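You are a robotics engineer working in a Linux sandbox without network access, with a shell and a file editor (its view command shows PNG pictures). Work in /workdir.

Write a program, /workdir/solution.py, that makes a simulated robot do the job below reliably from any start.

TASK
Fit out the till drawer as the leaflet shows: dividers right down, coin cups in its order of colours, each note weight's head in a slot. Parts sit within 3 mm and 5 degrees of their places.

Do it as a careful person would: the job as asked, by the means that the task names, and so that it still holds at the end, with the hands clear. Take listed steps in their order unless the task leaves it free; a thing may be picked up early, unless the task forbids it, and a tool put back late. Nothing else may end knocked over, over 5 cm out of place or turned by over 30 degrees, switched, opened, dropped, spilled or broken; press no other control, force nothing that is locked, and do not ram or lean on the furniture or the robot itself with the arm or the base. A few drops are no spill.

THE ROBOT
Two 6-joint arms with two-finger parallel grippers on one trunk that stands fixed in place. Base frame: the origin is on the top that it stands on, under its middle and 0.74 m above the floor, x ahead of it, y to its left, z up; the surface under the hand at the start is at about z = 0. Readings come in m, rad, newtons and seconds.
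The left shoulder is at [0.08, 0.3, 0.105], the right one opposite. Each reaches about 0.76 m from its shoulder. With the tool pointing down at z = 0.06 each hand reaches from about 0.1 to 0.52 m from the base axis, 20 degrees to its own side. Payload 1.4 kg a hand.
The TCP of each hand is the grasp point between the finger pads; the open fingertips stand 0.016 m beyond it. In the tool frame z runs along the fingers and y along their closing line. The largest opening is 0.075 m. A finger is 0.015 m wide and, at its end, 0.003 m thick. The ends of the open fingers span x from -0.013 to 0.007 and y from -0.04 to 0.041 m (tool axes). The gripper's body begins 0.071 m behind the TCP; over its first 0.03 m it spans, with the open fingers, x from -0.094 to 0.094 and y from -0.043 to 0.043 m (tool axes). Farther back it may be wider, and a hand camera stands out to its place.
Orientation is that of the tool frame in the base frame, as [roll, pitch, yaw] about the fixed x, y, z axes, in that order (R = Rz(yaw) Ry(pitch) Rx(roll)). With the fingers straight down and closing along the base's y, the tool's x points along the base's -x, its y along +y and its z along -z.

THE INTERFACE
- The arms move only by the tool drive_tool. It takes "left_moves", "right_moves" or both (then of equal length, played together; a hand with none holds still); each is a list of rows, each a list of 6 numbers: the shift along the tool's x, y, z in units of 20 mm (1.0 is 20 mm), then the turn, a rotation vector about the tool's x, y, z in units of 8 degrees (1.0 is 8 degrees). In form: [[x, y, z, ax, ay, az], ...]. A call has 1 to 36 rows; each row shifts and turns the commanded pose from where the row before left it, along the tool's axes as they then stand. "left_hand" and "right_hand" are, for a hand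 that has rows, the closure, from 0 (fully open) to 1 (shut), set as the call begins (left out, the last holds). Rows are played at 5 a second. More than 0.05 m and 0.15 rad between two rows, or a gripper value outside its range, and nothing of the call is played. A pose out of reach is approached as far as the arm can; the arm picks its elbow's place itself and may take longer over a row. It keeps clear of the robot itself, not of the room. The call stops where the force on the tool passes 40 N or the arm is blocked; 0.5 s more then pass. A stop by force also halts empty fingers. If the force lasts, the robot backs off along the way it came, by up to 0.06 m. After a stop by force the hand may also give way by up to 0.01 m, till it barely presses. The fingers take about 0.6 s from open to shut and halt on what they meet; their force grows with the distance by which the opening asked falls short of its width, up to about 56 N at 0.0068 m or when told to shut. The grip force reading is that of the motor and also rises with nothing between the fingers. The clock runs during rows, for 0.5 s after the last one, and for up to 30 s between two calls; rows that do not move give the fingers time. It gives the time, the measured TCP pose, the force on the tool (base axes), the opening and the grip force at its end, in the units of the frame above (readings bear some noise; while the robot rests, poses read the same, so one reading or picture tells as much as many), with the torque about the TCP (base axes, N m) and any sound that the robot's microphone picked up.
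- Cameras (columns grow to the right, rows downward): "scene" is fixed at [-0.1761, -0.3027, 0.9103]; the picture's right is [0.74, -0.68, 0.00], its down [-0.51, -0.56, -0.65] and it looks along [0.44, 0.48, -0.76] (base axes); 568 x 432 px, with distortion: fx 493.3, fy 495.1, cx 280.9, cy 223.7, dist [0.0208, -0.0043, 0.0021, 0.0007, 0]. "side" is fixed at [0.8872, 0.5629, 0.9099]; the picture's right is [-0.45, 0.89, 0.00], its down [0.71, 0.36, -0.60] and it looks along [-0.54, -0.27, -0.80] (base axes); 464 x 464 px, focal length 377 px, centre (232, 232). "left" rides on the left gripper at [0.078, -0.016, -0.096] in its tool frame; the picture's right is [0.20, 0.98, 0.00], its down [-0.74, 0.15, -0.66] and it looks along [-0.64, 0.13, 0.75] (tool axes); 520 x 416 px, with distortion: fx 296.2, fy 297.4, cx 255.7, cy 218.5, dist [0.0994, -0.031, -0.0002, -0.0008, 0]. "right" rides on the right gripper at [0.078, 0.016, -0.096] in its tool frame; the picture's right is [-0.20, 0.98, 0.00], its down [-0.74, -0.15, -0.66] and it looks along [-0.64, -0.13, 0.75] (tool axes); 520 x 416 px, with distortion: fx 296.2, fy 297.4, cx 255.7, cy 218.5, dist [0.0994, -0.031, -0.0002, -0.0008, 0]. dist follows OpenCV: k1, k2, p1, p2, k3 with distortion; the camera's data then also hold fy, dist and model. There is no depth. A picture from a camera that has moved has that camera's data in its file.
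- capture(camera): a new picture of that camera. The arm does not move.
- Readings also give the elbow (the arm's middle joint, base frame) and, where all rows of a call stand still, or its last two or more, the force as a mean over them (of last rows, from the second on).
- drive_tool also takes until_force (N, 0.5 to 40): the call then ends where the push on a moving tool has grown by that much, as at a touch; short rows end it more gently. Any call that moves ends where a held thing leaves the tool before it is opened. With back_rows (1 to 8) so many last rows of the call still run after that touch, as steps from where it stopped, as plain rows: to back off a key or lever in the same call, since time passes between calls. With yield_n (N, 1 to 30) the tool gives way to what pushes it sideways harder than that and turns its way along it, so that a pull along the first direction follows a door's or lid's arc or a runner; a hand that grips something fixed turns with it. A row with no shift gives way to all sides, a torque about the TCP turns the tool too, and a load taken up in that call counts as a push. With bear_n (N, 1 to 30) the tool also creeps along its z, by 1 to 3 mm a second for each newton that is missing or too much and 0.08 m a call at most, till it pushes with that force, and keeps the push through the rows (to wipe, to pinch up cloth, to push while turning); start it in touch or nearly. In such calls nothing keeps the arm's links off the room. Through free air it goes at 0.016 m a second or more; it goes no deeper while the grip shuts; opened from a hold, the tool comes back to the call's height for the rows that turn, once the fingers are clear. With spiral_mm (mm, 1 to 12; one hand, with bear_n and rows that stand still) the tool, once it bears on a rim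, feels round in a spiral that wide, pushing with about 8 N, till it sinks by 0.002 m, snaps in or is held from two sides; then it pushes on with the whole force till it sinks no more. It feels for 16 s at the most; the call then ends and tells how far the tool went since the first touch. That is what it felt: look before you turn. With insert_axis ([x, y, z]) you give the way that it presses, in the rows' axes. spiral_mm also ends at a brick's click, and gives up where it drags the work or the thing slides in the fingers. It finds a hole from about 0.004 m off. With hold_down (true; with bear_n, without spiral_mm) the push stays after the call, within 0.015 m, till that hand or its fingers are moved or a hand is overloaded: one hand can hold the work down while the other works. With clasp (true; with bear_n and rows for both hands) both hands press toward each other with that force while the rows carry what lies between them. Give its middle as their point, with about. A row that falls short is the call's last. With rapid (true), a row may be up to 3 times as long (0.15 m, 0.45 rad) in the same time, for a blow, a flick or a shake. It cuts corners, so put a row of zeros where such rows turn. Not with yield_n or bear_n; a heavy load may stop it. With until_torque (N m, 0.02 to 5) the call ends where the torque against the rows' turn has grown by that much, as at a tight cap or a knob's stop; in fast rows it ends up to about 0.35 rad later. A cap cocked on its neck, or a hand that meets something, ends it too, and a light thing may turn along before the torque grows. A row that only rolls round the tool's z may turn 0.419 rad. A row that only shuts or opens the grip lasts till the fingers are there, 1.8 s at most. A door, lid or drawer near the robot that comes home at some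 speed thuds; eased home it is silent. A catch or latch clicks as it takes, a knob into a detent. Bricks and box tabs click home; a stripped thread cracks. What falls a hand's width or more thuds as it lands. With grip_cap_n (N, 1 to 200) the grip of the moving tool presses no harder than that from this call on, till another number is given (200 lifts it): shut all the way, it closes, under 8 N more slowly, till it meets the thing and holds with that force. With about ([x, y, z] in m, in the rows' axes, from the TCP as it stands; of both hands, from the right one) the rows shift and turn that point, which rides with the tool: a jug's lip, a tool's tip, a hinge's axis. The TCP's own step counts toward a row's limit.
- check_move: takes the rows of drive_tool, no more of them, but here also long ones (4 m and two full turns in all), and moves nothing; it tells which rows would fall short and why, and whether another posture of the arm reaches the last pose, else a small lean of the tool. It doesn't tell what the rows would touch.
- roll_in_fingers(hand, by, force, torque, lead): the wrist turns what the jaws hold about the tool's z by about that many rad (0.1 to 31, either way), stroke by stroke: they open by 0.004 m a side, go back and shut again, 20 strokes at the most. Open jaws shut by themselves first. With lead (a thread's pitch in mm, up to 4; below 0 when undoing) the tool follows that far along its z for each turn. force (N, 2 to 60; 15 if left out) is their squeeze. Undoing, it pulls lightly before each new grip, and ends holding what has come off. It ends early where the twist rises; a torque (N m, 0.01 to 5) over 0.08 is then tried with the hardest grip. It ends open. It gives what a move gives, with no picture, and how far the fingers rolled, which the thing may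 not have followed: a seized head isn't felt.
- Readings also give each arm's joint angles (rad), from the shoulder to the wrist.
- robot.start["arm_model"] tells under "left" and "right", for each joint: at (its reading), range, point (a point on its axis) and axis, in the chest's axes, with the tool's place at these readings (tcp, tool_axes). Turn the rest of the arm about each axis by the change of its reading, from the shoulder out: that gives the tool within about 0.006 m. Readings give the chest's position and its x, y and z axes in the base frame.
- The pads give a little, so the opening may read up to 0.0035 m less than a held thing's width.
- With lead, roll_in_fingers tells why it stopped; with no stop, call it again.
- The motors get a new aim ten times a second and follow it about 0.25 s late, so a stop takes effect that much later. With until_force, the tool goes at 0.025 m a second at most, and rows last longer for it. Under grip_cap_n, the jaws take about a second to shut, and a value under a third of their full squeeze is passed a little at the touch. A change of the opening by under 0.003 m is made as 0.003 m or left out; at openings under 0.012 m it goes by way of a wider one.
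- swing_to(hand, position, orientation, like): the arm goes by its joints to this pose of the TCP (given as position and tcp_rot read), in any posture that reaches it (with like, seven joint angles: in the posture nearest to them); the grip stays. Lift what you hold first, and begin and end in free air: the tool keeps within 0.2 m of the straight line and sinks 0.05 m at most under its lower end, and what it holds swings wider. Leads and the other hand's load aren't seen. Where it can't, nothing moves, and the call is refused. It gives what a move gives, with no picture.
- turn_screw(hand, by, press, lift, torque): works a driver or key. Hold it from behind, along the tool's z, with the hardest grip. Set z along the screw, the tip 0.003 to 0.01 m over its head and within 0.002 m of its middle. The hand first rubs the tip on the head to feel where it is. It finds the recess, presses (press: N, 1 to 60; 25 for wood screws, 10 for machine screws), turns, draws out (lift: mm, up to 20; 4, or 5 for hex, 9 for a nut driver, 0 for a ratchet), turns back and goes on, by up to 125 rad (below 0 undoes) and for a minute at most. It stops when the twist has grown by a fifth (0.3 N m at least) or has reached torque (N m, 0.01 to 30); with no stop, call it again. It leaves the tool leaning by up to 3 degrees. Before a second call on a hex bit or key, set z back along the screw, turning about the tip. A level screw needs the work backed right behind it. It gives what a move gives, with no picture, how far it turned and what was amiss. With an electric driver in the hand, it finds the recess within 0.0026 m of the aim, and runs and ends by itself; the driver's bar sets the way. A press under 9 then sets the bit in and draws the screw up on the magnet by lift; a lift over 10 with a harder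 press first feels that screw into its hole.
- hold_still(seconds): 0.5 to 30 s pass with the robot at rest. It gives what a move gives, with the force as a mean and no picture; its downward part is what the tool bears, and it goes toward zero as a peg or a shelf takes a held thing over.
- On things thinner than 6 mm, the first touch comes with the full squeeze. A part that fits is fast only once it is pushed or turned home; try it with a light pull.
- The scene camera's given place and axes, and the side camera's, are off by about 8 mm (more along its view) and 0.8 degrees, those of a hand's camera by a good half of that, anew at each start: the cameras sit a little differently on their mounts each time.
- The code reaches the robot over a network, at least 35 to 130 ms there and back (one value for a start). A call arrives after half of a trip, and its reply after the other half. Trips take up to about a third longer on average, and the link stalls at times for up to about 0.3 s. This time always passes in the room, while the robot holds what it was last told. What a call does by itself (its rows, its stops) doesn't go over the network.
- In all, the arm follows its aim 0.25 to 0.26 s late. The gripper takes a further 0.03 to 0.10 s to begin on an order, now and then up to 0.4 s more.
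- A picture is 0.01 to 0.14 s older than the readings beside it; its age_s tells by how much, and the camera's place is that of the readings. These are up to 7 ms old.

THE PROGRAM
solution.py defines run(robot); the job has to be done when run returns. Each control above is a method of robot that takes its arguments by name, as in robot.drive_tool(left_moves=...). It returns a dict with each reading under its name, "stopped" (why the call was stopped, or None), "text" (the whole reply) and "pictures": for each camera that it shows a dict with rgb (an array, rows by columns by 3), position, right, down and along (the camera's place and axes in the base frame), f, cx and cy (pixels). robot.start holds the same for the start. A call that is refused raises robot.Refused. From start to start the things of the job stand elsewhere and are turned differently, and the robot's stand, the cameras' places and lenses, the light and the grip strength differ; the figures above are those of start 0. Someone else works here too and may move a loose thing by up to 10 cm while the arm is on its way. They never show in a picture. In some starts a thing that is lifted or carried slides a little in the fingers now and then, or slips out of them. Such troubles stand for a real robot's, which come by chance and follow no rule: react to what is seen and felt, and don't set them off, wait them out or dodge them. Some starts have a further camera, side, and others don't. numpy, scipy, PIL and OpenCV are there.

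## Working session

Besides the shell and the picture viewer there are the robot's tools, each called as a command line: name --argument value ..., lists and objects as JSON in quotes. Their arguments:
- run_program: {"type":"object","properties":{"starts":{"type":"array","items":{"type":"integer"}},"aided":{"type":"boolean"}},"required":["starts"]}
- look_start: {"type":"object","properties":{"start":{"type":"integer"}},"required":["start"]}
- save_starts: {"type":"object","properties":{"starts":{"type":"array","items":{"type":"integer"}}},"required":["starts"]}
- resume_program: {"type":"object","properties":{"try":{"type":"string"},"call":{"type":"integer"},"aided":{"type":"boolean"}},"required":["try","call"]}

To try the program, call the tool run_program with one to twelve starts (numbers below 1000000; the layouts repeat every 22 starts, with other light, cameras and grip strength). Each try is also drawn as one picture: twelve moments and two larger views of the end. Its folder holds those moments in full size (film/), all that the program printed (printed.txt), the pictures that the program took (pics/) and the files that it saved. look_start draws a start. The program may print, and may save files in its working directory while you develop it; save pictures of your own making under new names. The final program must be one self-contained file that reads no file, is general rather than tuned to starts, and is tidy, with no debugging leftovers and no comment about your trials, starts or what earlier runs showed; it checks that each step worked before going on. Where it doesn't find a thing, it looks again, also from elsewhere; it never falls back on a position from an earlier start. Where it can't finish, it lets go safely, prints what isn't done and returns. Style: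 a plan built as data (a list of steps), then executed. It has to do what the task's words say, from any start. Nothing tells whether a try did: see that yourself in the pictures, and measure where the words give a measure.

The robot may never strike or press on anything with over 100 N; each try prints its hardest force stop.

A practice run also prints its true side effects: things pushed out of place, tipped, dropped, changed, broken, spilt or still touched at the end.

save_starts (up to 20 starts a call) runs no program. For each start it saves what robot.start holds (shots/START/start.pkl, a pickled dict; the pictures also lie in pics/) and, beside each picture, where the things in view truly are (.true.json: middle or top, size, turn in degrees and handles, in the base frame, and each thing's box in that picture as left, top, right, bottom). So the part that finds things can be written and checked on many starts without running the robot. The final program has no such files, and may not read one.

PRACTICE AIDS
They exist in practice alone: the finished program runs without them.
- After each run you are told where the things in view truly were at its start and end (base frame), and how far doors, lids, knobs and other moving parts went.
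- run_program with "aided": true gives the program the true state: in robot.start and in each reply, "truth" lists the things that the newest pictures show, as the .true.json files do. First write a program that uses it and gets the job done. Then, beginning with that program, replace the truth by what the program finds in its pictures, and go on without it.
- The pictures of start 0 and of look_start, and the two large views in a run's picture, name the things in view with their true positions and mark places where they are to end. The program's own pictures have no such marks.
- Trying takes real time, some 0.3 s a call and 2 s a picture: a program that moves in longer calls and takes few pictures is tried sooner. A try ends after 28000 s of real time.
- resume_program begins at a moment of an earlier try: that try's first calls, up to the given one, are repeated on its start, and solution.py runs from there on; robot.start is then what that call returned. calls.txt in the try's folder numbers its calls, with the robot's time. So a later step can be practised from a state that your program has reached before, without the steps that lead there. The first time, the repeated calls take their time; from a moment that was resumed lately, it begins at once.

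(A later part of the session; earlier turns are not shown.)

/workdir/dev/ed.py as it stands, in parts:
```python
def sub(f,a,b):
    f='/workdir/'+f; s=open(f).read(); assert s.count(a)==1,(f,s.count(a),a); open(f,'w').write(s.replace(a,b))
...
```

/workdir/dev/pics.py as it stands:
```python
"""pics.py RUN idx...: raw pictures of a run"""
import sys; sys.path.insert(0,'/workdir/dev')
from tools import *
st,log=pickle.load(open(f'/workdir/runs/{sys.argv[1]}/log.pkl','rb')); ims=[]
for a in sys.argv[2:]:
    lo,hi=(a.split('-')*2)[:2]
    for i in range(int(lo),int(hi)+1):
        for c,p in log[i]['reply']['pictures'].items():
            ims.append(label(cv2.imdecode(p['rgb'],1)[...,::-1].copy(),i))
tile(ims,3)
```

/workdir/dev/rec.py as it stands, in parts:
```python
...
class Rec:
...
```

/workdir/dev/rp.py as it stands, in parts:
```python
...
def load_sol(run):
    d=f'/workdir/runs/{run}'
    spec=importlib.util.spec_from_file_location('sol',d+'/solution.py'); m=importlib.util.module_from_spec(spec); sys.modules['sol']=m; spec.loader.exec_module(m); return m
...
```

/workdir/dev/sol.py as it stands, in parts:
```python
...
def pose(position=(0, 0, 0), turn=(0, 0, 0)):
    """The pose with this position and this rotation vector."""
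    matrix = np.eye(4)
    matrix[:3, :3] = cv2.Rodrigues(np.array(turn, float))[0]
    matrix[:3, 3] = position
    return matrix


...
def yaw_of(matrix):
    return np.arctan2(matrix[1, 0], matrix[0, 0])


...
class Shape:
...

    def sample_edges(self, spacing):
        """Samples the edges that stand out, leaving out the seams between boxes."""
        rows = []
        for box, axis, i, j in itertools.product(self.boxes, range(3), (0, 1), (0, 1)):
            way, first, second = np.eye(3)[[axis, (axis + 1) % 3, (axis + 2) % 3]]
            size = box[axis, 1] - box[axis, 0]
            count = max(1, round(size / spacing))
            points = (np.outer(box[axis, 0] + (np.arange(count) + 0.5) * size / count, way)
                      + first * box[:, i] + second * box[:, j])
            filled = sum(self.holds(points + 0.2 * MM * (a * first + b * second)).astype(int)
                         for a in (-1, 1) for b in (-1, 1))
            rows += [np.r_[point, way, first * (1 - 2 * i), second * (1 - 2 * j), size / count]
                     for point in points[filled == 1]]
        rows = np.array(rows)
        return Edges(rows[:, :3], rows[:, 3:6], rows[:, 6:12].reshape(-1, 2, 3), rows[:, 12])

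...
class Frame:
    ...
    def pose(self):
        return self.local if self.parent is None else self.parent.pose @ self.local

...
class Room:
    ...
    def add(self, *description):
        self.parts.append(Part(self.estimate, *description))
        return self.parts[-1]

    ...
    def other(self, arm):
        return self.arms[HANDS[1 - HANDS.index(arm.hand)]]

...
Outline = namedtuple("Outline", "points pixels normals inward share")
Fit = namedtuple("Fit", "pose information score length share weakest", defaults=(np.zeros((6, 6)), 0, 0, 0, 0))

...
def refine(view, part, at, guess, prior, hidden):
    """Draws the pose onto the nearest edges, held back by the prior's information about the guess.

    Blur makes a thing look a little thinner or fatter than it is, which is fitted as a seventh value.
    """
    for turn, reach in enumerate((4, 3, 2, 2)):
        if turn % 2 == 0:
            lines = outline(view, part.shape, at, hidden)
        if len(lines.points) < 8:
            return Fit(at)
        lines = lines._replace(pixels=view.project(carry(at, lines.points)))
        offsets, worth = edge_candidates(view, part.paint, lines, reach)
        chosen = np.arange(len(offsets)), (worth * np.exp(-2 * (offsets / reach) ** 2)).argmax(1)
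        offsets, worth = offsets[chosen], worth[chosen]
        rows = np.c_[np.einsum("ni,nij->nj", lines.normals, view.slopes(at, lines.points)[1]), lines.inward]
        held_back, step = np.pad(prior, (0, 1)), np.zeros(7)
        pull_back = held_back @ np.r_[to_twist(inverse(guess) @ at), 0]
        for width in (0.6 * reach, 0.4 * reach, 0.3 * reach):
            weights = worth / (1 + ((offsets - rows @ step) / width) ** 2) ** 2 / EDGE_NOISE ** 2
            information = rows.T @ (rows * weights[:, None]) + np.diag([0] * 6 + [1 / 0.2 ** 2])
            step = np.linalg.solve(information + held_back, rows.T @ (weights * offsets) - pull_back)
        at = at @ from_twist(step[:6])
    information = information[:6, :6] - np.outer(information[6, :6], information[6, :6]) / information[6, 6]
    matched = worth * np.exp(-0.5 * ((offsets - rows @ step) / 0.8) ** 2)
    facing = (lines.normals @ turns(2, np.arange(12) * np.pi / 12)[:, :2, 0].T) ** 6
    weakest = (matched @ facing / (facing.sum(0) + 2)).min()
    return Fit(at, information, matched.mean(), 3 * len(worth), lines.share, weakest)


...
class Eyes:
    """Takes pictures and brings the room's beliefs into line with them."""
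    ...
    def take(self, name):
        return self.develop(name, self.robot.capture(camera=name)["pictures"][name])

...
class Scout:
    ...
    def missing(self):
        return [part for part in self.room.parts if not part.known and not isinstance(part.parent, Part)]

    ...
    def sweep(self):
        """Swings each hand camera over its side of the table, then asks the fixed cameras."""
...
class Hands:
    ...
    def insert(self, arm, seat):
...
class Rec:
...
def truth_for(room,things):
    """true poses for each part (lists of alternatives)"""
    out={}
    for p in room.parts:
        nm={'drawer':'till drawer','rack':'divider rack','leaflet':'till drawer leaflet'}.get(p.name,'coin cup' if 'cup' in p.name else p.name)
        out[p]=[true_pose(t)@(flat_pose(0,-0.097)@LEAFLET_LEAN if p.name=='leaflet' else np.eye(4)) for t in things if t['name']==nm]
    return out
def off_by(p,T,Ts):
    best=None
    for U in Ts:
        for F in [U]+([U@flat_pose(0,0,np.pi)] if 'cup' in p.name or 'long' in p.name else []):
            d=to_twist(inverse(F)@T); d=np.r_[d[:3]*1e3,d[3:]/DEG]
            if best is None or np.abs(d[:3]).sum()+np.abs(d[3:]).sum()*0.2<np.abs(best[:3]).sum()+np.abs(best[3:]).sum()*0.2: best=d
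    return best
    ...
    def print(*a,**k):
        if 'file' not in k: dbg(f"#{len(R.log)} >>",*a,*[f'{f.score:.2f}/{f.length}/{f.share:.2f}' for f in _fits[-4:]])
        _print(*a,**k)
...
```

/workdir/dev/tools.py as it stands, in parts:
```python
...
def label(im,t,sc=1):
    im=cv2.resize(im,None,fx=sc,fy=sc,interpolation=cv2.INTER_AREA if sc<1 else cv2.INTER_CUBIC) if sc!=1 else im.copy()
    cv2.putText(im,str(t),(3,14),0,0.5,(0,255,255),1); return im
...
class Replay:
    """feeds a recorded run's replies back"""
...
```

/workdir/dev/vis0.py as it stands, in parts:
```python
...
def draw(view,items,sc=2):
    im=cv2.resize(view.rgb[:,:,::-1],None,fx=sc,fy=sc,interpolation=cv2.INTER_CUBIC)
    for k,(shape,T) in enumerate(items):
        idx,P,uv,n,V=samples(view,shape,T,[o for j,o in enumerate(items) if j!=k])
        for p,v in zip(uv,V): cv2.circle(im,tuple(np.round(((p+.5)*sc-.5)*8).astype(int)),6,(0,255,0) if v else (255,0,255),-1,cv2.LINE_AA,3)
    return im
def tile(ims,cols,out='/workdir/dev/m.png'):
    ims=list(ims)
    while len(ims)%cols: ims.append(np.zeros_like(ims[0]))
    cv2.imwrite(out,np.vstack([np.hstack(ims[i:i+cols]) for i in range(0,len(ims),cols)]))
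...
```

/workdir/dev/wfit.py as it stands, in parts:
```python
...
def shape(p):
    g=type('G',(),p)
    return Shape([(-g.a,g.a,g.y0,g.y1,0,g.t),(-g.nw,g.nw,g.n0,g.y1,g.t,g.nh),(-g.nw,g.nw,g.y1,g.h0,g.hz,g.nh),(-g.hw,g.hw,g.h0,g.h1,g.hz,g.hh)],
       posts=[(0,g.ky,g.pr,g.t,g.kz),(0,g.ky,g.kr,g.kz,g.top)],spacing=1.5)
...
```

```bash
cd /workdir; head -60 runs/033_start115/dbg.txt | cut -c1-220; echo; head -30 runs/033_start116/dbg.txt | cut -c1-220; cat dev/inst.py; python dev/pics.py 033_start116 50-66
```

```text
#57 locate drawer -> #61 [310.1 -29.6 0.4][-0.0 -0.1 -94.4]
#61 locate rack -> #66 [336.3 397.4 0.0][-0.0 -0.0 -67.3]
#66 PICK long divider left cost 1.1 final True spot [-22.0 0.0 33.0] lean -16 t=149
   at grip [1.2 0.2 0.1][-0.1 0.4 0.1] l81 opening 5.2
#80 [267.4 -22.6 80.8][0.3 0.8 -93.7] d55 l77 d41 l85 | d55 l77 d42 l85
#84 hov [-0.3 -3.1 -4.0][-0.3 -2.5 -2.6] r9 h-0,0,0,-0 F1 T53/55 E-84,1,0,-1 d57 l73 d44 l83 | d58 l77 d46 l81
#87 hov [-1.7 0.6 -2.9][-1.7 -0.4 -1.2] r9 h-0,-0,0,-0 F0 T54/56 E-84,0,0,0 d58 l73 d44 l84 | d58 l78 d46 l82
#90 hov [0.8 -0.3 1.5][0.8 0.4 1.2] r9 h-0,-0,0,-0 F1 T58/59 E-84,0,0,-1 d57 l72 d45 l82 | d57 l77 d46 l82
#95 go4 [7.4 -1.6 54.8][7.7 1.4 42.8] r0 h-1,0,1,-0 F1 T43/55 E-84,0,0,0 d54 l75 d44 l83 | d54 l80 d46 l82
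#97  [7.5 -1.5 54.8][7.7 1.4 42.7] r0 h-1,0,1,-0 F1 T43/55 E-84,0,0,0 d54 l71 d43 l84 | d54 l78 d45 l83
#100 up [7.9 0.4 75.8][8.1 3.1 64.4] r-0 h-0,0,0,-0 F-4 T65/76 E-84,0,-1,0 d52 l71 d42 l85 | d52 l76 d42 l85
#104 hov [-1.4 6.0 1.5][-1.4 3.7 -0.2] r-9 h-0,-0,1,-0 F2 T57/59 E-84,0,-1,-1 d54 l74 d42 l82 | d54 l78 d44 l82
#107 hov [-0.5 -1.8 -5.7][-0.5 -0.9 -2.8] r-9 h-0,-0,1,-0 F1 T51/55 E-84,0,0,-1 d54 l77 d44 l84 | d54 l80 d46 l84
#110 hov [0.6 1.7 2.1][0.6 1.0 1.4] r-9 h-0,0,1,-0 F1 T58/59 E-84,1,0,0 d55 l74 d43 l82 | d55 l78 d44 l81
#113 hov [-0.0 1.3 0.1][-0.0 -0.1 -0.1] r-9 h-0,-0,1,-0 F1 T57/57 E-84,0,-1,0 d55 l76 d43 l83 | d55 l81 d45 l82
#118 go4 [3.8 2.1 53.8][3.9 2.5 44.8] r1 h-0,0,1,-0 F4 T45/54 E-84,0,0,0 d54 l69 d44 l83 | d54 l79 d45 l83
#120  [3.9 2.0 54.0][4.0 2.6 44.6] r1 h-0,0,1,0 F4 T45/54 E-84,0,0,0 d54 l71 d43 l84 | d54 l81 d46 l84
#123 up [2.7 1.2 71.3][2.8 1.6 63.2] r0 h-0,-0,1,0 F-3 T64/71 E-84,0,-1,0 d54 l72 d43 l83 | d54 l80 d44 l83
#127 hov [-0.0 -3.1 2.7][-0.0 -0.8 1.6] r9 h-0,-0,1,0 F2 T59/60 E-85,0,-1,0 d57 l70 d44 l82 | d57 l76 d46 l81
#130 hov [-0.3 -0.1 0.5][-0.3 -0.1 -0.5] r9 h-0,-0,1,0 F2 T57/57 E-84,0,-1,0 d58 l71 d45 l83 | d58 l77 d46 l83
#135 go4 [6.1 -1.9 54.8][6.2 0.8 44.2] r0 h-0,-0,1,0 F1 T45/54 E-84,0,-1,1 d54 l75 d43 l84 | d54 l80 d46 l83
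#137  [6.2 -1.8 54.7][6.4 0.8 44.2] r0 h-0,-0,1,-0 F1 T45/54 E-84,0,-1,1 d54 l71 d44 l84 | d54 l77 d46 l83
#140 up [6.9 0.4 71.2][7.0 2.0 62.1] r-0 h-0,-0,1,-0 F-3 T63/71 E-84,0,-1,0 d54 l73 d42 l84 | d54 l78 d43 l83
#144 hov [-2.3 5.0 -2.5][-2.3 0.7 -1.1] r-9 h-0,-1,1,-0 F1 T54/56 E-84,0,0,0 d55 l76 d43 l83 | d55 l81 d45 l82
#147 hov [-0.0 0.7 -0.2][-0.0 0.6 -0.3] r-9 h-0,-1,1,-0 F0 T56/57 E-84,0,0,0 d54 l76 d43 l83 | d54 l81 d45 l83
#152 go4 [4.0 1.9 53.9][4.2 3.1 45.3] r1 h-0,-0,1,0 F4 T46/54 E-84,0,-1,0 d53 l70 d44 l83 | d53 l79 d46 l83
#154  [4.1 1.8 54.0][4.2 3.2 45.1] r1 h0,-0,1,0 F4 T46/54 E-84,0,-1,0 d54 l70 d43 l84 | d54 l80 d45 l83
#157 up [4.0 -0.1 70.7][4.1 2.2 64.1] r1 h0,-0,1,0 F-3 T64/71 E-84,0,0,0 d54 l69 d43 l84 | d54 l76 d44 l82
#161 hov [0.1 -1.7 0.3][0.1 -0.4 0.5] r9 h0,-1,1,0 F1 T56/58 E-84,0,1,-1 d57 l71 d44 l84 | d57 l78 d46 l81
#164 hov [-0.2 0.7 0.9][-0.2 0.2 -1.4] r9 h0,-1,1,0 F2 T56/57 E-85,0,-1,1 d57 l72 d45 l84 | d57 l80 d46 l84
#169 go4 [6.8 -1.8 54.9][7.0 0.6 44.8] r0 h-0,-0,1,0 F2 T46/54 E-84,0,-1,1 d54 l74 d44 l83 | d54 l80 d46 l83
#171  [6.9 -1.7 54.7][7.0 0.5 44.8] r0 h-0,-0,1,0 F2 T45/54 E-84,0,0,1 d54 l72 d44 l83 | d54 l78 d46 l83
#174 up [8.6 0.4 75.8][8.7 2.6 65.3] r0 h-0,-1,1,-0 F-2 T66/75 E-84,0,-1,1 d53 l71 d42 l84 | d53 l77 d42 l84
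#178 hov [-1.8 3.7 -1.6][-1.8 2.0 -0.5] r-9 h0,-0,1,-0 F2 T54/57 E-84,0,1,-1 d54 l75 d43 l83 | d54 l81 d45 l82
#181 hov [1.8 0.2 0.4][1.8 -0.1 1.1] r-9 h-0,-0,1,-0 F1 T57/58 E-84,0,0,0 d54 l75 d43 l83 | d54 l81 d45 l82
#184 hov [-0.8 -0.7 -2.4][-0.8 0.2 0.1] r-9 h-0,-0,1,-0 F0 T54/57 E-84,-1,0,0 d55 l75 d43 l85 | d54 l80 d45 l84
#189 go4 [2.9 2.5 54.3][3.0 1.3 44.5] r0 h0,-0,1,0 F3 T45/55 E-84,0,-1,-1 d54 l69 d44 l83 | d54 l80 d46 l83
#191  [2.9 2.4 54.5][3.1 1.4 44.4] r0 h0,-0,1,0 F3 T45/55 E-84,0,-1,-1 d53 l70 d44 l83 | d53 l80 d46 l83
#194 up [3.0 2.6 74.2][3.1 1.2 64.6] r0 h0,-0,1,0 F-3 T65/74 E-84,0,0,0 d54 l70 d42 l84 | d54 l80 d43 l83
#194 >> the long divider: the long divider did not go in; trying again 0.54/1776/0.44 0.80/453/0.32 0.43/1539/0.42 0.83/753/0.53
#196  [3.0 2.6 74.2][3.1 1.2 64.7] r0 h0,-0,1,0 F-3 T65/74 E-84,0,0,0 d54 l70 d42 l83 | d54 l79 d43 l82
   set down at [230.0 506.9 0.0][0.0 0.0 20.0]
#204 [227.1 514.8 79.0][1.5 0.2 20.4] d0 l74 d0 l75
#207 [227.4 505.3 7.3][-0.5 0.0 20.4] d0 l79 d0 l73
#210 [229.2 506.6 5.0][0.4 0.4 20.0] d0 l79 d0 l74
#213 [230.0 507.7 -0.6][0.4 0.2 20.1] d0 l80 d0 l73
#218 LEFT [230.6 507.7 -0.3][0.2 0.1 20.1] T-8/-8 E-82,0,-1,0 d0 l89 d0 l72
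#218 locate long divider -> #223 [233.7 506.3 -0.6][0.2 0.1 19.6]
#223 PICK long divider left cost 2.3 final True spot [22.0 0.0 33.0] lean -16 t=554
   at grip [0.0 1.1 0.1][-0.1 0.1 0.1] l83 opening 5.2
#237 [266.1 -26.0 81.5][0.0 0.5 -94.3] d42 l70 d33 l83 | d42 l73 d33 l84
#241 hov [-0.1 -3.3 -2.8][-0.1 -1.5 -2.8] r8 h-0,1,0,0 F2 T55/57 E-84,1,-1,-3 d43 l71 d32 l85 | d43 l75 d32 l85
#244 hov [0.6 1.3 -0.6][0.6 1.0 -1.0] r9 h-0,1,0,0 F0 T57/59 E-83,1,-1,-3 d44 l71 d31 l85 | d44 l75 d34 l85
#249 go4 [3.8 -1.2 52.1][3.9 0.2 44.8] r0 h-1,1,1,0 F1 T48/53 E-83,1,-3,-1 d40 l70 d35 l86 | d40 l72 d37 l86
#251  [3.9 -1.3 52.3][4.0 0.4 44.8] r1 h-1,1,1,0 F1 T48/53 E-83,0,-3,-1 d39 l69 d34 l86 | d39 l72 d37 l86
#254 up [4.2 -0.9 69.5][4.3 0.8 63.2] r0 h-1,1,1,0 F-4 T67/71 E-83,1,-4,-1 d40 l70 d29 l84 | d40 l73 d31 l83
#258 hov [-1.1 2.7 -4.8][-1.0 0.9 -2.4] r-9 h-1,1,0,0 F1 T53/58 E-83,0,-1,-4 d43 l76 d32 l85 | d43 l78 d36 l86
#261 hov [-0.4 -0.6 -0.9][-0.4 0.1 -0.1] r-9 h-1,1,0,0 F-0 T57/60 E-83,0,-1,-3 d43 l76 d31 l85 | d43 l77 d34 l86
#266 go4 [4.1 9.9 52.5][4.3 6.3 43.5] r2 h-1,1,0,0 F3 T47/54 E-82,0,-4,-1 d41 l73 d30 l84 | d42 l76 d36 l84
#268  [4.2 9.9 52.6][4.4 6.3 43.4] r2 h-1,1,0,0 F3 T47/54 E-82,0,-4,-1 d41 l74 d29 l85 | d41 l78 d35 l86

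#87 >> looking round: the leaflet could not be read; trying again 0.76/36/0.06 0.00/0/0.00 0.58/135/0.26 0.43/180/0.31
#120 >> looking round: the leaflet could not be read; trying again 0.00/0/0.00 0.00/0/0.00 0.00/0/0.00 0.00/0/0.00
#145 >> looking round: the leaflet could not be read; trying again 0.00/0/0.00 0.00/0/0.00 0.00/0/0.00 0.00/0/0.00
#176 >> looking round: the leaflet could not be read; trying again 0.00/0/0.00 0.00/0/0.00 0.00/0/0.00 0.00/0/0.00
#210 >> looking round: the leaflet could not be read; trying again 0.00/0/0.00 0.00/0/0.00 0.00/0/0.00 0.00/0/0.00
#242 >> looking round: the leaflet could not be read; trying again 0.70/540/0.67 0.78/318/0.58 0.80/345/0.56 0.64/153/0.22
#275 >> looking round: the leaflet could not be read; trying again 0.00/0/0.00 0.00/0/0.00 0.00/0/0.00 0.00/0/0.00
#301 >> looking round: the leaflet could not be read; trying again 0.00/0/0.00 0.00/0/0.00 0.00/0/0.00 0.00/0/0.00
#335 >> looking round: the leaflet could not be read; trying again 0.69/288/0.29 0.63/147/0.23 0.55/144/0.21 0.60/186/0.24
#365 >> looking round: the leaflet could not be read; trying again 0.00/0/0.00 0.00/0/0.00 0.00/0/0.00 0.00/0/0.00
#392 >> looking round: the leaflet could not be read; trying again 0.00/0/0.00 0.00/0/0.00 0.00/0/0.00 0.00/0/0.00
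#421 >> looking round: the leaflet could not be read; trying again 0.00/0/0.00 0.00/0/0.00 0.00/0/0.00 0.05/57/0.08
#421 >> Not done: all of it (too many tries failed). 0.00/0/0.00 0.00/0/0.00 0.00/0/0.00 0.05/57/0.08

import time
def f1(x): return '['+' '.join(f'{v:.1f}' for v in np.ravel(x))+']'
def tw(T): d=to_twist(T); return f1(d[:3]*1e3)+f1(d[3:]/DEG)
def things_of(R):
    seen={}
    for r in [R.start]+[e['reply'] for e in R.log]:
        for x in r.get('truth') or []: seen[(x['name'],*np.round(x['centre'],2))]=x
    return list(seen.values())
def true_z(R,room,part):
    """true foot/top, and the estimate's error against the truth, in the drawer's frame"""
    for e in R.log[::-1][:3]:
        T=e['reply'].get('truth') or []
        ts=[t for t in T if t['name']==part.name or 'cup' in part.name and t['name']=='coin cup']
        ds=[t for t in T if t['name']=='till drawer']
        if ts:
            t=min(ts,key=lambda t:np.linalg.norm(t['centre']-part.middle))
            if np.linalg.norm(t['centre']-part.middle)<0.04:
                out=f"{t['foot_top_z'][0]*1e3-8:.0f}/{(t['foot_top_z'][1]-part.shape.bounds[2,1])*1e3-8:.0f}"
                if ds:
                    rel=part.seen_from(room.drawer); z=carry(rel,part.shape.corners)[:,2]
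                    er=np.r_[(carry(rel,part.shape.middle)-carry(inverse(true_pose(ds[0])),t['centre']))[:2],z.min()-t['foot_top_z'][0],z.max()-t['foot_top_z'][1]]*1e3
                    out+=' E'+','.join(f'{v:.0f}' for v in er).replace('-0','0')
                return out
    return '?'
def wrapm(obj,name,before=None,after=None):
    f=getattr(obj,name)
    def g(*a,**k):
        if before: before(*a,**k)
        r=f(*a,**k)
        if after: after(r,*a,**k)
        return r
    setattr(obj,name,g)
def instrument(R,F):
    room,eyes,scout,hands=F.room,F.eyes,F.scout,F.hands; t0=time.time()
    S={'seat':None,'fits':[]}
    wrapm(eyes,'track',after=lambda r,v,*a: S['fits'].append(' '.join(f"{p.name[0]}{f.score*100:.0f}" for p,f in r.items() if p is room.drawer or p is S.get('part'))))
    def wa(r,arms,parts):
        n=len(arms); f=S['fits']; S['fits']=[' '.join(f[:n])+(' | '+' '.join(f[-n:]) if len(f)>n else '')]
    wrapm(eyes,'watch',lambda *a: S['fits'].clear(),wa)
    def pk(leg): S['part']=leg.part; dbg(f"#{len(R.log)} PICK {leg.part.name} {leg.arm.hand} cost {leg.cost:.1f} final {leg.final} spot {f1(leg.grip.spot[:3,3]*1e3)} lean {np.arcsin((inverse(leg.grip.spot)@leg.grip.pose)[2,0])/DEG:.0f} t={time.time()-t0:.0f}")
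    for a in room.arms.values():
        def sf(o,a=a,**k):
            if o==0 and S.get('leg'): S['at']=tw(inverse(S['leg'].part.pose@S['leg'].grip.pose)@a.tool.pose)
        wrapm(a,'set_fingers',sf,lambda r,o,a=a,**k: o==0 and dbg('   at grip',S['at'],*S['fits'][-2:],f'opening {a.opening*1e3:.1f}'))
        wrapm(a,'settle',lambda T,a=a: S.update(what='hov'))
        wrapm(a,'glide',lambda P,*x,**k: S.update(what=f'go{len(P)}'))
        wrapm(a,'rise',after=lambda *x: S.update(what='up'))
        wrapm(a,'send',after=lambda r,*x,**k: r or dbg(f"#{len(R.log)} STOP",R.log[-1]['reply']['stopped'],R.log[-1]['reply']['text'][:160].replace('\n',' ')))
    wrapm(hands,'hand_over',lambda g,t: dbg(f'#{len(R.log)} HAND OVER at',tw(t.place)))
    wrapm(hands,'grasp',lambda leg:(pk(leg),S.update(leg=leg,seat=None)))
    wrapm(hands,'insert',lambda arm,seat:(S.update(seat=seat),S.pop('way',0)))
    wrapm(hands,'set_down',lambda arm,place:(S.update(seat=None),dbg('   set down at',tw(place))))
    wrapm(hands,'hover',lambda arm,seat,way: S.update(way=way))
    wrapm(scout,'locate',lambda p: dbg(f"#{len(R.log)} locate",p.name,end=' '),lambda r,p: dbg(f"-> #{len(R.log)}",tw(p.pose) if p.known else None))
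    wrapm(hands,'let_go',after=lambda r,arm,parent,pl: dbg(f"#{len(R.log)} LEFT",tw(S['part'].local if S['seat'] is None else inverse(S['seat'])@S['part'].local),'T'+true_z(R,room,S['part']),*S['fits'][-2:]))
    def chk(r,arm,*a):
        if S['seat'] is None or 'way' not in S: dbg(f"#{len(R.log)}",tw(arm.held.pose),*S['fits'][-2:]); return
        way=S['way']; what=S.pop('what',''); d=hands.misses(arm,S['seat'],way,way.hover if what=='hov' else np.eye(4))
        T=inverse(S['seat'])@arm.held.seen_from(room.drawer); g=arm.held.grip
        Fo=[e['reply'] for e in R.log if e['call']=='drive_tool'][-1][arm.hand+'_ft_force']; h=to_twist(inverse(g.spot)@inverse(g.pose@arm.held.local)@g.spot)/sigmas_of(1,1)
        dbg(f"#{len(R.log)} {what}",f1(d[0])+f1(d[-1]),f'r{to_twist(T)[3]/DEG:.0f} h'+','.join(f'{v:.0f}' for v in h[[0,2,4,5]]),f'F{Fo[2]:.0f}','T'+true_z(R,room,arm.held),*S['fits'][-2:])
    wrapm(hands,'check',after=chk)
    return S
_run=run; _Fitter=Fitter; _print=print; _fit=fit; _fits=[]
def fit(*a): _fits.append(_fit(*a)); return _fits[-1]
def run(robot):
    global Fitter,print
    R=Rec(robot)
    def Fitter(r): F=_Fitter(r); instrument(R,F); return F
    def print(*a,**k):
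        if 'file' not in k: dbg(f"#{len(R.log)} >>",*a,*[f'{f.score:.2f}/{f.length}/{f.share:.2f}' for f in _fits[-4:]])
        _print(*a,**k)
    try: _run(R)
    finally: R.start['all']=things_of(R); R.save()
```

```bash
cd /workdir && export OMP_NUM_THREADS=1 OPENBLAS_NUM_THREADS=1; cat dev/sur2.py dev/rp.py dev/tools.py; python dev/pics.py 033_start116 46-58
```

```text
"""sur2.py RUN...: replays the sweep with the current build; lists relative errors and flip supports"""
import sys; sys.path.insert(0,'/workdir/dev')
from rp import *
import sol
os.chdir('/tmp'); sol.Rec.save=lambda s:None
for run in sys.argv[1:]:
    R=Replay(run,52); seen={}
    for r in [R.start]+[e['reply'] for e in R.log[:70]]:
        for x in r.get('truth') or []: seen.setdefault((x['name'],*np.round(x['centre'],2)),x)
    things=list(seen.values()); F=sol._Fitter(R); room=F.room; notes=[]
    tr=F.eyes.track
    def track(v,*a):
        d={p:np.sqrt(np.trace(p.spread(v.camera)[:2,:2]))*1e3 for p in room.parts if p.known}; r=tr(v,*a)
        if os.environ.get('V'): print(R.i-1,' '.join(f"{p.name[:4]} d{d[p]:.0f} s{f.score*100:.0f}/{f.share*100:.0f}" for p,f in r.items() if f.length))
        return r
    F.eyes.track=track
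    try: F.scout.sweep()
    except End: pass
    T=sol.truth_for(room,things); out=[]
    ref=room.drawer if room.drawer.known else None
    C=T[ref][0]@sol.inverse(ref.pose) if ref and T[ref] else np.eye(4)
    for p in room.parts:
        if p.known and T[p]:
            d=sol.off_by(p,C@p.pose,T[p]); out.append(f"{p.name[:2]}{np.hypot(d[0],d[1]):.0f}/{abs(d[5]):.0f}")
        else: out.append(p.name[:2]+'-')
    print(run,*out,flush=True)
"""replay a run with the run's own solution and keep drawn views: rp.py RUN idx..."""
import sys; sys.path.insert(0,'/workdir/dev')
from tools import *
import importlib.util,os
def load_sol(run):
    d=f'/workdir/runs/{run}'
    spec=importlib.util.spec_from_file_location('sol',d+'/solution.py'); m=importlib.util.module_from_spec(spec); sys.modules['sol']=m; spec.loader.exec_module(m); return m
if __name__=='__main__':
    run=sys.argv[1]; idx=[int(a) for a in sys.argv[2:]]
    sol=load_sol(run); R=Replay(run,max(idx)+1); os.chdir('/tmp'); ims=[]
    tr=sol.Eyes.track
    def track(self,view,*a):
        r=tr(self,view,*a)
        if R.i-1 in idx: ims.append(label(draw(self,view,sc=float(os.environ.get("SC",1.2))),R.i-1))
        return r
    sol.Eyes.track=track
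    try: sol.run(R)
    except End: pass
    tile(ims,2)
import sys, pickle, glob, json, time
sys.path.insert(0,'/workdir/dev')
import numpy as np, cv2
np.set_printoptions(precision=3,suppress=True,linewidth=180)
def tile(ims,cols,out='/workdir/dev/m.png'):
    ims=list(ims); H=max(i.shape[0] for i in ims); W=max(i.shape[1] for i in ims)
    ims=[np.pad(i,((0,H-i.shape[0]),(0,W-i.shape[1]),(0,0))) for i in ims]
    while len(ims)%cols: ims.append(np.zeros_like(ims[0]))
    cv2.imwrite(out,np.vstack([np.hstack(ims[i:i+cols]) for i in range(0,len(ims),cols)]))
def start(s): return pickle.load(open(f'/workdir/shots/{s}/start.pkl','rb'))
def truth(s):
    out={}
    for f in glob.glob(f'/workdir/shots/{s}/pics/*.true.json'):
        for t in json.load(open(f))['things']: out[(t['name'],*t['centre'])]=t
    return list(out.values())
def load(run):
    st,log=pickle.load(open(f'/workdir/runs/{run}/log.pkl','rb'))
    for e in log:
        for p in e['reply']['pictures'].values(): p['rgb']=cv2.imdecode(p['rgb'],1)
    return st,log
def pics(log): return [(i,c,p) for i,e in enumerate(log) for c,p in e['reply']['pictures'].items()]
def label(im,t,sc=1):
    im=cv2.resize(im,None,fx=sc,fy=sc,interpolation=cv2.INTER_AREA if sc<1 else cv2.INTER_CUBIC) if sc!=1 else im.copy()
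    cv2.putText(im,str(t),(3,14),0,0.5,(0,255,255),1); return im
def draw(eyes,view,parts=None,sc=1.0,crop=None):
    import sol
    im=cv2.resize((view.image[:,:,::-1]*255).astype(np.uint8),None,fx=sc,fy=sc,interpolation=cv2.INTER_CUBIC)
    for p in parts or eyes.room.parts:
        if not p.known: continue
        L=sol.outline(view,p.shape,p.seen_from(view.camera),eyes.hider(view,p))
        for q,w in zip(L.pixels,L.inward): cv2.circle(im,tuple(np.round(((q+.5)*sc-.5)*8).astype(int)),5,(0,255,0) if w else (255,0,255),-1,cv2.LINE_AA,3)
    if crop: x,y,w,h=[int(c*sc) for c in crop]; im=im[y:y+h,x:x+w]
    return im
RUNS=['010_start46']+[f'011_start{s}' for s in (66,47,48,53,54,58,60,62,64,65)]
class End(BaseException): pass
class Replay:
    """feeds a recorded run's replies back"""
    class Refused(Exception): pass
    def __init__(s,run,upto=None): s.start,s.log=load(run); s.i=0; s.upto=upto or len(s.log)
    def __getattr__(s,name):
        def call(**k):
            if s.i>=s.upto: raise End
            e=s.log[s.i]; s.i+=1
            if e['call']!=name: print('diverged at',s.i,name,e['call']); raise End
            if e['reply'].get('refused'): raise s.Refused(e['reply']['refused'])
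            return e['reply']
        return call
```

```bash
cd /workdir && export OMP_NUM_THREADS=1 OPENBLAS_NUM_THREADS=1; cat dev/rec.py; cat > dev/acc.py <<'EOF'
"""acc.py RUN upto [names]: replays with the run's own solution, lists accepted searches and draws those of the named things"""
import sys; sys.path.insert(0,'/workdir/dev')
from rp import *
run=sys.argv[1]; sol=load_sol(run); R=Replay(run,int(sys.argv[2])); os.chdir('/tmp'); ims=[]; sol.Rec.save=lambda s:None
se=sol.Eyes.search; ra=sol.Eyes.rate; qs=[]
def rate(s,v,p,pat):
    q=ra(s,v,p,pat); qs.append(f'{q:.2f}@{p.pose[0,3]*1e3:.0f},{p.pose[1,3]*1e3:.0f},{sol.yaw_of(p.pose)/sol.DEG:.0f}'); return q
def search(s,v,p,e):
    qs.clear(); f=se(s,v,p,e)
    if p.name in sys.argv[3:] and qs:
        print(R.i-1,p.name,f'{f.quality:.2f}',p.known,*qs)
        if p.known: ims.append(label(draw(s,v,[p]),f'{R.i-1} {p.name} {f.quality:.2f}'))
    return f
sol.Eyes.search=search; sol.Eyes.rate=rate
tr=sol.Eyes.track
def track(s,v,*a):
    r=tr(s,v,*a); t=[f'{p.name} {f.score:.2f}/{f.length}/{f.share:.2f}' for p,f in r.items() if p.name in sys.argv[3:] and f.length]
    if t:
        print('   track',R.i-1,*t)
        if R.i>52 and len(ims)<6: ims.append(label(draw(s,v,[p for p in r if p.name in sys.argv[3:]]),f'{R.i-1}'))
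    return r
sol.Eyes.track=track
try: sol.run(R)
except End: pass
tile(ims,3,os.environ.get('OUT','/workdir/dev/m.png'))
EOF
(OUT=/tmp/a.png python dev/acc.py 033_start115 62 drawer > /tmp/1.txt 2>&1 & OUT=/tmp/b.png python dev/acc.py 033_start116 66 leaflet > /tmp/2.txt 2>&1; wait); cat /tmp/1.txt /tmp/2.txt
```

```text
# ---- dev: recorder and truth helpers
import pickle
class Rec:
    def __init__(s,robot): s.robot=robot; s.start=robot.start; s.Refused=robot.Refused; s.log=[]; s.truth=robot.start.get('truth'); s.tag=''
    def __getattr__(s,name):
        f=getattr(s.robot,name)
        def call(**k):
            r=f(**k); e={a:b for a,b in r.items() if a!='pictures'}
            e['pictures']={c:{**p,'rgb':cv2.imencode('.png',p['rgb'],[cv2.IMWRITE_PNG_COMPRESSION,1])[1]} for c,p in r.get('pictures',{}).items()}
            s.log.append(dict(call=name,args=k,reply=e,tag=s.tag))
            if r.get('truth'): s.truth=r['truth']
            return r
        return call
    def save(s): pickle.dump((s.start,s.log),open('log.pkl','wb'))
def true_pose(t):
    T=flat_pose(*t['centre'][:2],t['yaw']*DEG,t['foot_top_z'][0])
    return T@flat_pose(0,0.013) if t['name']=='till drawer' else T
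SHAPES={'till drawer':DRAWER,'divider rack':RACK,'long divider':LONG,'short divider':SHORT,'coin cup':CUP,'note weight':WEIGHT,'till drawer leaflet':Shape([(-210,210,-97,97,0,265)],spacing=50)}
def truth_for(room,things):
    """true poses for each part (lists of alternatives)"""
    out={}
    for p in room.parts:
        nm={'drawer':'till drawer','rack':'divider rack','leaflet':'till drawer leaflet'}.get(p.name,'coin cup' if 'cup' in p.name else p.name)
        out[p]=[true_pose(t)@(flat_pose(0,-0.097)@LEAFLET_LEAN if p.name=='leaflet' else np.eye(4)) for t in things if t['name']==nm]
    return out
def off_by(p,T,Ts):
    best=None
    for U in Ts:
        for F in [U]+([U@flat_pose(0,0,np.pi)] if 'cup' in p.name or 'long' in p.name else []):
            d=to_twist(inverse(F)@T); d=np.r_[d[:3]*1e3,d[3:]/DEG]
            if best is None or np.abs(d[:3]).sum()+np.abs(d[3:]).sum()*0.2<np.abs(best[:3]).sum()+np.abs(best[3:]).sum()*0.2: best=d
    return best
_dbg=[]
def dbg(*a,**k):
    if not _dbg: _dbg.append(open('dbg.txt','w'))
    print(*a,file=_dbg[0],flush=True,**k)
6 drawer 0.65 True 0.54@320,87,-95 0.65@307,-38,-96 0.13@317,88,84 0.11@299,187,86 0.09@484,25,-101 0.01@52,94,85 0.14@301,-34,85
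   track 9 drawer 0.60/1461/0.38
   track 12 drawer 0.13/891/0.21
   track 15 drawer 0.03/69/0.02
   track 32 drawer 0.43/1791/0.49
   track 35 drawer 0.02/963/0.24
   track 38 drawer 0.03/420/0.10
   track 50 drawer 0.62/1503/1.00
   track 51 drawer 0.67/714/0.49
   track 56 drawer 0.39/813/0.20
   track 60 drawer 0.45/3105/0.82
6 leaflet 0.37 False 0.37@505,103,-84 0.01@345,-129,83 0.00@352,-62,82 0.08@188,-151,-4 0.03@412,-110,103 0.03@511,17,96 0.06@513,116,95
9 leaflet 0.32 False 0.32@514,114,-85 0.14@385,235,179 0.02@519,49,96 0.30@499,277,-84 0.08@448,160,151 0.09@588,29,101 0.02@513,113,96
12 leaflet 0.09 False 0.00@519,407,177 0.00@400,339,129 0.07@468,338,165 0.09@348,311,-153 0.01@477,456,174 0.03@397,351,174
15 leaflet 0.11 False 0.11@187,377,-8 0.03@511,529,-173 0.00@319,485,-177 0.00@129,648,-109 0.00@153,726,-112 0.01@376,487,-162
18 leaflet 0.15 False 0.15@185,415,2 0.06@251,418,2 0.00@-37,703,-82 0.02@-13,606,-89 0.05@250,843,-173 0.02@-18,829,-89
21 leaflet 0.03 False 0.03@137,866,-178 0.00@-192,644,-61 0.02@-116,524,-63 0.00@-225,720,-58 0.00@-98,651,-82 0.03@148,779,-178
24 leaflet 0.02 False 0.00@-106,469,-87 0.01@-165,399,-45 0.00@-113,584,-88 0.00@-120,741,-85 0.00@-110,359,-33 0.02@-187,483,-60
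29 leaflet 0.48 False 0.02@359,-123,84 0.00@368,-40,84 0.48@512,89,-86 0.00@606,-351,1 0.00@415,62,67 0.05@300,-84,61 0.15@509,111,90
32 leaflet 0.06 False 0.04@368,-189,83 0.00@286,-456,-20 0.00@387,-508,-10 0.06@196,-107,-4 0.05@742,-380,89 0.01@376,-267,73
35 leaflet 0.01 False 0.01@197,-538,-45 0.00@264,-620,-37 0.00@381,-728,-52 0.01@495,-780,0 0.00@431,-716,-14 0.00@255,-674,-35
38 leaflet 0.05 False 0.02@493,-634,0 0.01@328,-630,-1 0.01@388,-631,0 0.04@115,-572,-69 0.01@380,-802,0 0.05@396,-428,120
41 leaflet 0.16 False 0.00@165,-648,1 0.12@316,-812,1 0.04@224,-815,1 0.00@-32,-654,-85 0.16@289,-795,41 0.02@33,-538,-105
44 leaflet 0.04 False 0.01@112,-822,3 0.02@131,-774,66 0.04@56,-755,23 0.00@-23,-731,-80 0.03@-89,-525,-126 0.00@-104,-618,-104
47 leaflet 0.09 False 0.01@-190,-417,-145 0.07@-114,-739,-15 0.00@-54,-824,-2 0.09@-174,-766,-27 0.03@-81,-752,34 0.00@-87,-793,-80
50 leaflet 0.61 False 0.61@515,192,-85 0.22@930,837,101 0.01@95,290,87 0.17@846,374,-89 0.10@682,-129,-155 0.20@794,344,-89 0.11@515,192,95
51 leaflet 0.67 True 0.67@520,186,-85 0.07@513,271,-85 0.03@-70,-755,29 0.02@12,-710,32 0.02@173,-614,30 0.22@265,-703,0 0.10@520,186,95
   track 55 leaflet 0.44/621/0.66
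   track 58 leaflet 0.22/633/0.45
   track 61 leaflet 0.17/1191/0.76
   track 64 leaflet 0.35/672/0.71
```

View /tmp/a.png

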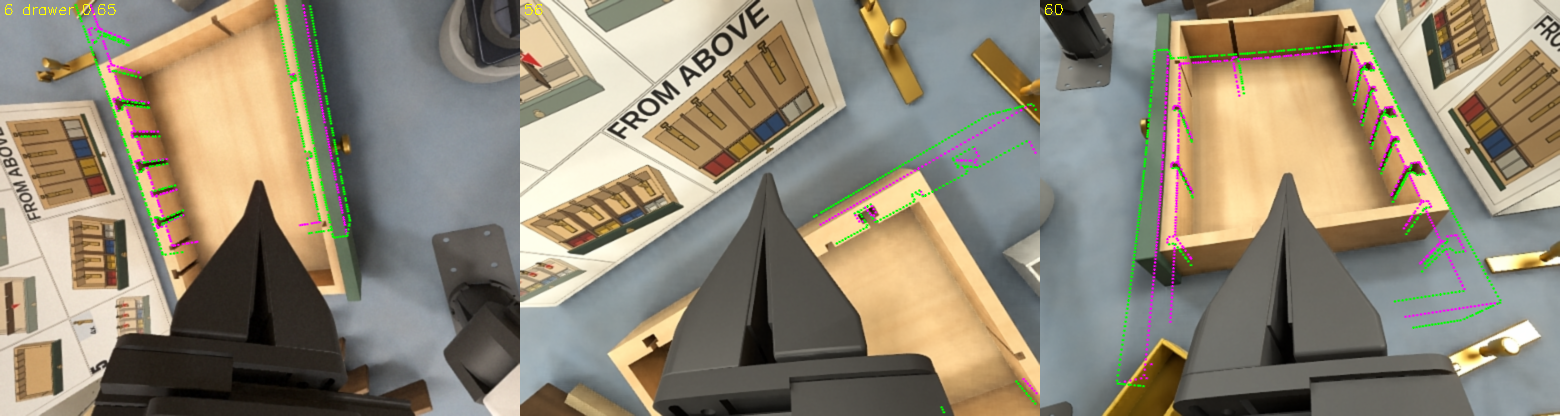

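View /tmp/b.png

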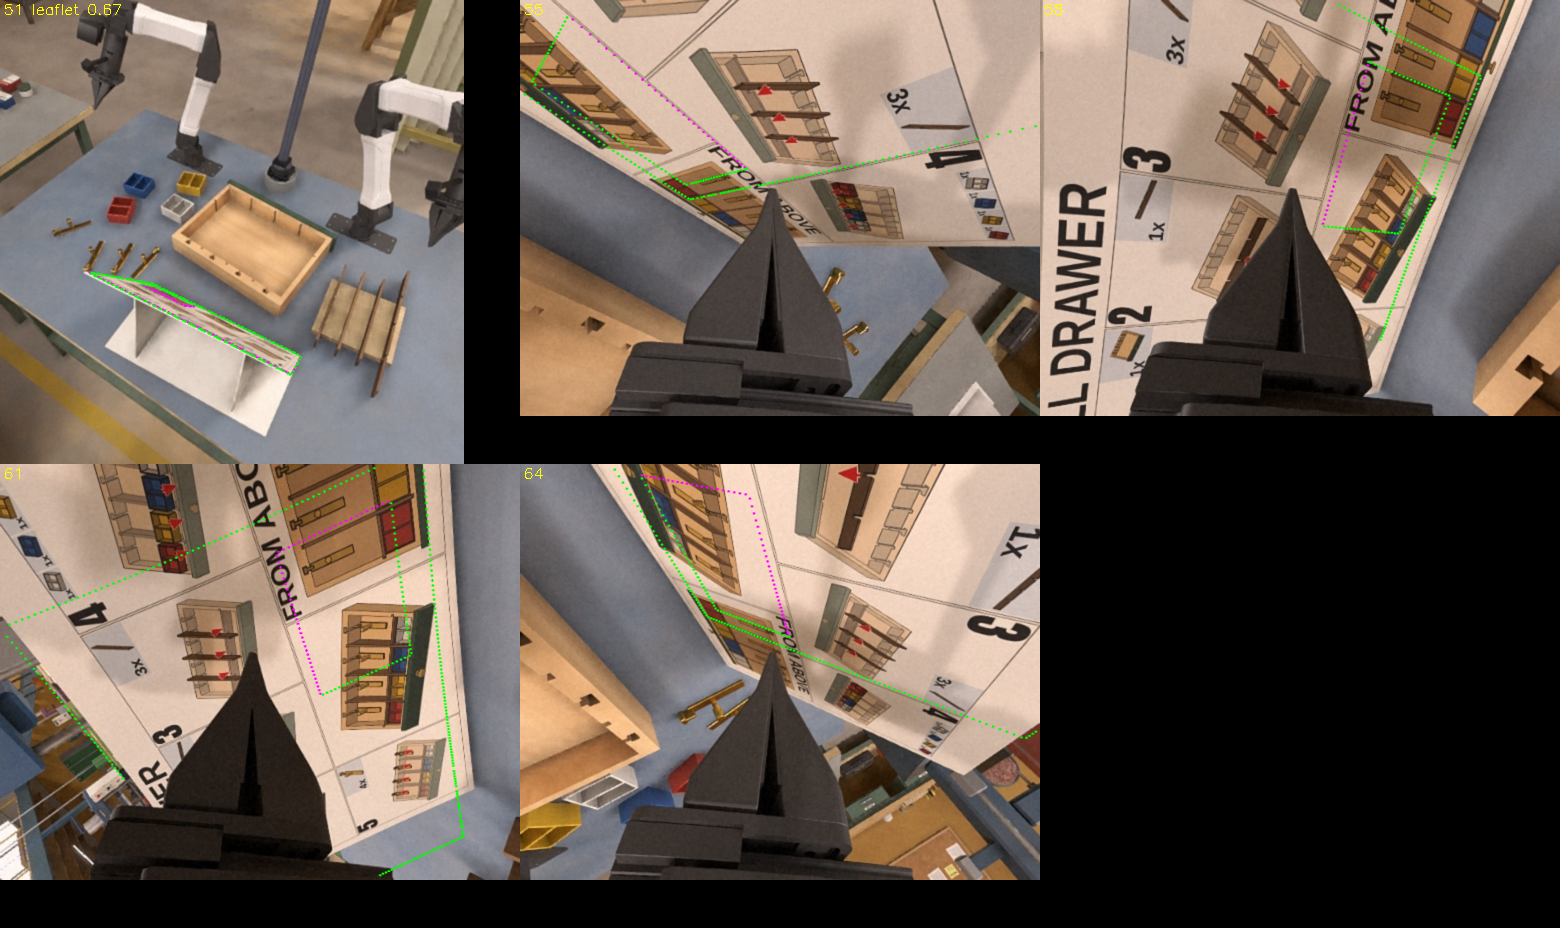

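```bash
cd /workdir && export OMP_NUM_THREADS=1 OPENBLAS_NUM_THREADS=1; diff dev/src_031/h_eyes.py dev/src_032/h_eyes.py; (OUT=/tmp/b.png python dev/acc.py 033_start116 53 drawer > /tmp/2.txt 2>&1 &) ; cat > /tmp/e3.py <<'EOF'
import sys; sys.path.insert(0,'/workdir/dev')
from ed import *
sub('src/g_vision.py','''Fit = namedtuple("Fit", "pose information score length share weakest", defaults=(np.zeros((6, 6)), 0, 0, 0, 0))''',
'''# A fit has a score for all edges, for those of its weakest direction, and for the worse one of the ends that show.
Fit = namedtuple("Fit", "pose information length share score weakest ends", defaults=(np.zeros((6, 6)), 0, 0, 0, 0, 0))''')
sub('src/g_vision.py','''    return Fit(at, information, matched.mean(), 3 * len(worth), lines.share, weakest)''',
'''    ends = [matched[end].mean() for end in part.shape.at_ends(lines.points) if end.mean() > 0.03]
    return Fit(at, information, 3 * len(worth), lines.share, matched.mean(), weakest, min(ends, default=0))''')
sub('src/b_parts.py','''    def sample_edges(self, spacing):''','''    def at_ends(self, points):
        """Which points belong to one end of the body's longest side, and which to the other."""
        halves = self.bounds[:, 1] - self.middle
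        along = ((points - self.middle) / halves)[:, halves.argmax()]
        return along < -0.85, along > 0.85

    def sample_edges(self, spacing):''')
EOF
python /tmp/e3.py; ./build.sh dev/rec.py dev/inst.py
cat > dev/ends.py <<'EOF'
"""ends.py RUN...: replays sweeps; records every rated hypothesis with its error against the truth"""
import sys; sys.path.insert(0,'/workdir/dev')
from rp import *
import sol
os.chdir('/tmp'); sol.Rec.save=lambda s:None
for run in sys.argv[1:]:
    R=Replay(run,52); seen={}
    for r in [R.start]+[e['reply'] for e in R.log[:70]]:
        for x in r.get('truth') or []: seen.setdefault((x['name'],*np.round(x['centre'],2)),x)
    things=list(seen.values()); F=sol._Fitter(R); room=F.room; T=sol.truth_for(room,things); rows=[]; E=F.eyes; fits=[]
    me=E.measure; ra=E.rate
    def measure(v,p): fits.append(me(v,p)); return fits[-1]
    def rate(v,p,pat):
        fits.clear(); q=ra(v,p,pat)
        if T[p]: rows.append((run,R.i-1,p.name,q,sol.off_by(p,p.pose,T[p]),[tuple(f[2:]) for f in fits]))
        return q
    E.measure=measure; E.rate=rate
    def scan(name,enough):
        v=E.take(name); E.track(v)
        for p in (room.drawer,room.rack,room.leaflet):      # also rate the big things in every view
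            if p.known: E.search(v,p,9)
        failed=set()
        for p in F.scout.missing():
            if p.name not in failed:
                E.search(v,p,enough)
                if not p.known: failed.add(p.name)
    F.scout.scan=scan
    try: F.scout.sweep()
    except End: pass
    pickle.dump(rows,open(f'/workdir/dev/data/ends_{run}.pkl','wb')); print(run,len(rows),flush=True)
EOF
mkdir -p dev/data; (timeout 560 python dev/ends.py 033_start115 031_start10{0,1,2,3,4,5} > /tmp/a.txt 2>&1 & timeout 560 python dev/ends.py 033_start116 031_start10{6,7,8,9} 031_start11{0,1} > /tmp/b.txt 2>&1; wait); cat /tmp/2.txt /tmp/a.txt /tmp/b.txt | cut -c1-200
```

```text
123c123,126
<         """Fits a thing that has just been put somewhere, and what it carries, to the view.  Tells how well it fits."""
---
>         """Fits a thing that has just been put somewhere, and what it carries, to the view.  Tells how well it fits.
> 
>         The worst of the group weighs as much as the rest, since a row of like things also fits one place aside.
>         """
130c133
<         if sum(lengths) < 100 or np.mean([found.share for found in fits]) < 0.6 or not self.room.has_space_for(part):
---
>         if sum(lengths) < 100 or not self.room.has_space_for(part):
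132a136,137
>         score = np.sqrt(score * min([found.score for found in fits if found.length > 150] + [score]))
>         in_sight = min(np.mean([found.share for found in fits]) / (0.62 if len(fits) == 1 else 0.52), 1) ** 2
139c144
<         return np.cbrt(score * weakest * min(painted))
---
>         return in_sight * np.cbrt(score * weakest * min(painted))
154c159,160
<                     cv2.circle(mask, view.project(middle).round().astype(int), int(view.focal[0] * radius / middle[2]), 0, -1)
---
>                     pixel = view.project(middle).round().astype(int)
>                     cv2.circle(mask, pixel, int(view.focal[0] * radius / middle[2]), 0, -1)
6 drawer 0.51 False 0.51@286,109,-93 0.13@279,84,86 0.46@275,-59,-94 0.03@20,69,86 0.11@503,77,-101 0.11@268,-56,87 0.11@280,118,87
9 drawer 0.64 True 0.64@297,151,-94 0.61@290,67,-94 0.10@293,108,86 0.15@347,111,176 0.08@509,131,-96 0.16@294,255,-83 0.12@298,152,85
   track 12 drawer 0.43/1551/0.44
   track 15 drawer 0.14/1161/0.29
   track 18 drawer 0.09/741/0.18
   track 21 drawer 0.00/222/0.06
   track 50 drawer 0.72/747/0.48
   track 51 drawer 0.76/1449/1.00
033_start115 514
031_start100 381
031_start101 473
031_start102 474
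031_start103 552
031_start104 320
031_start105 320
033_start116 518
031_start106 439
031_start107 526
031_start108 339
031_start109 330
031_start110 323
031_start111 361
```

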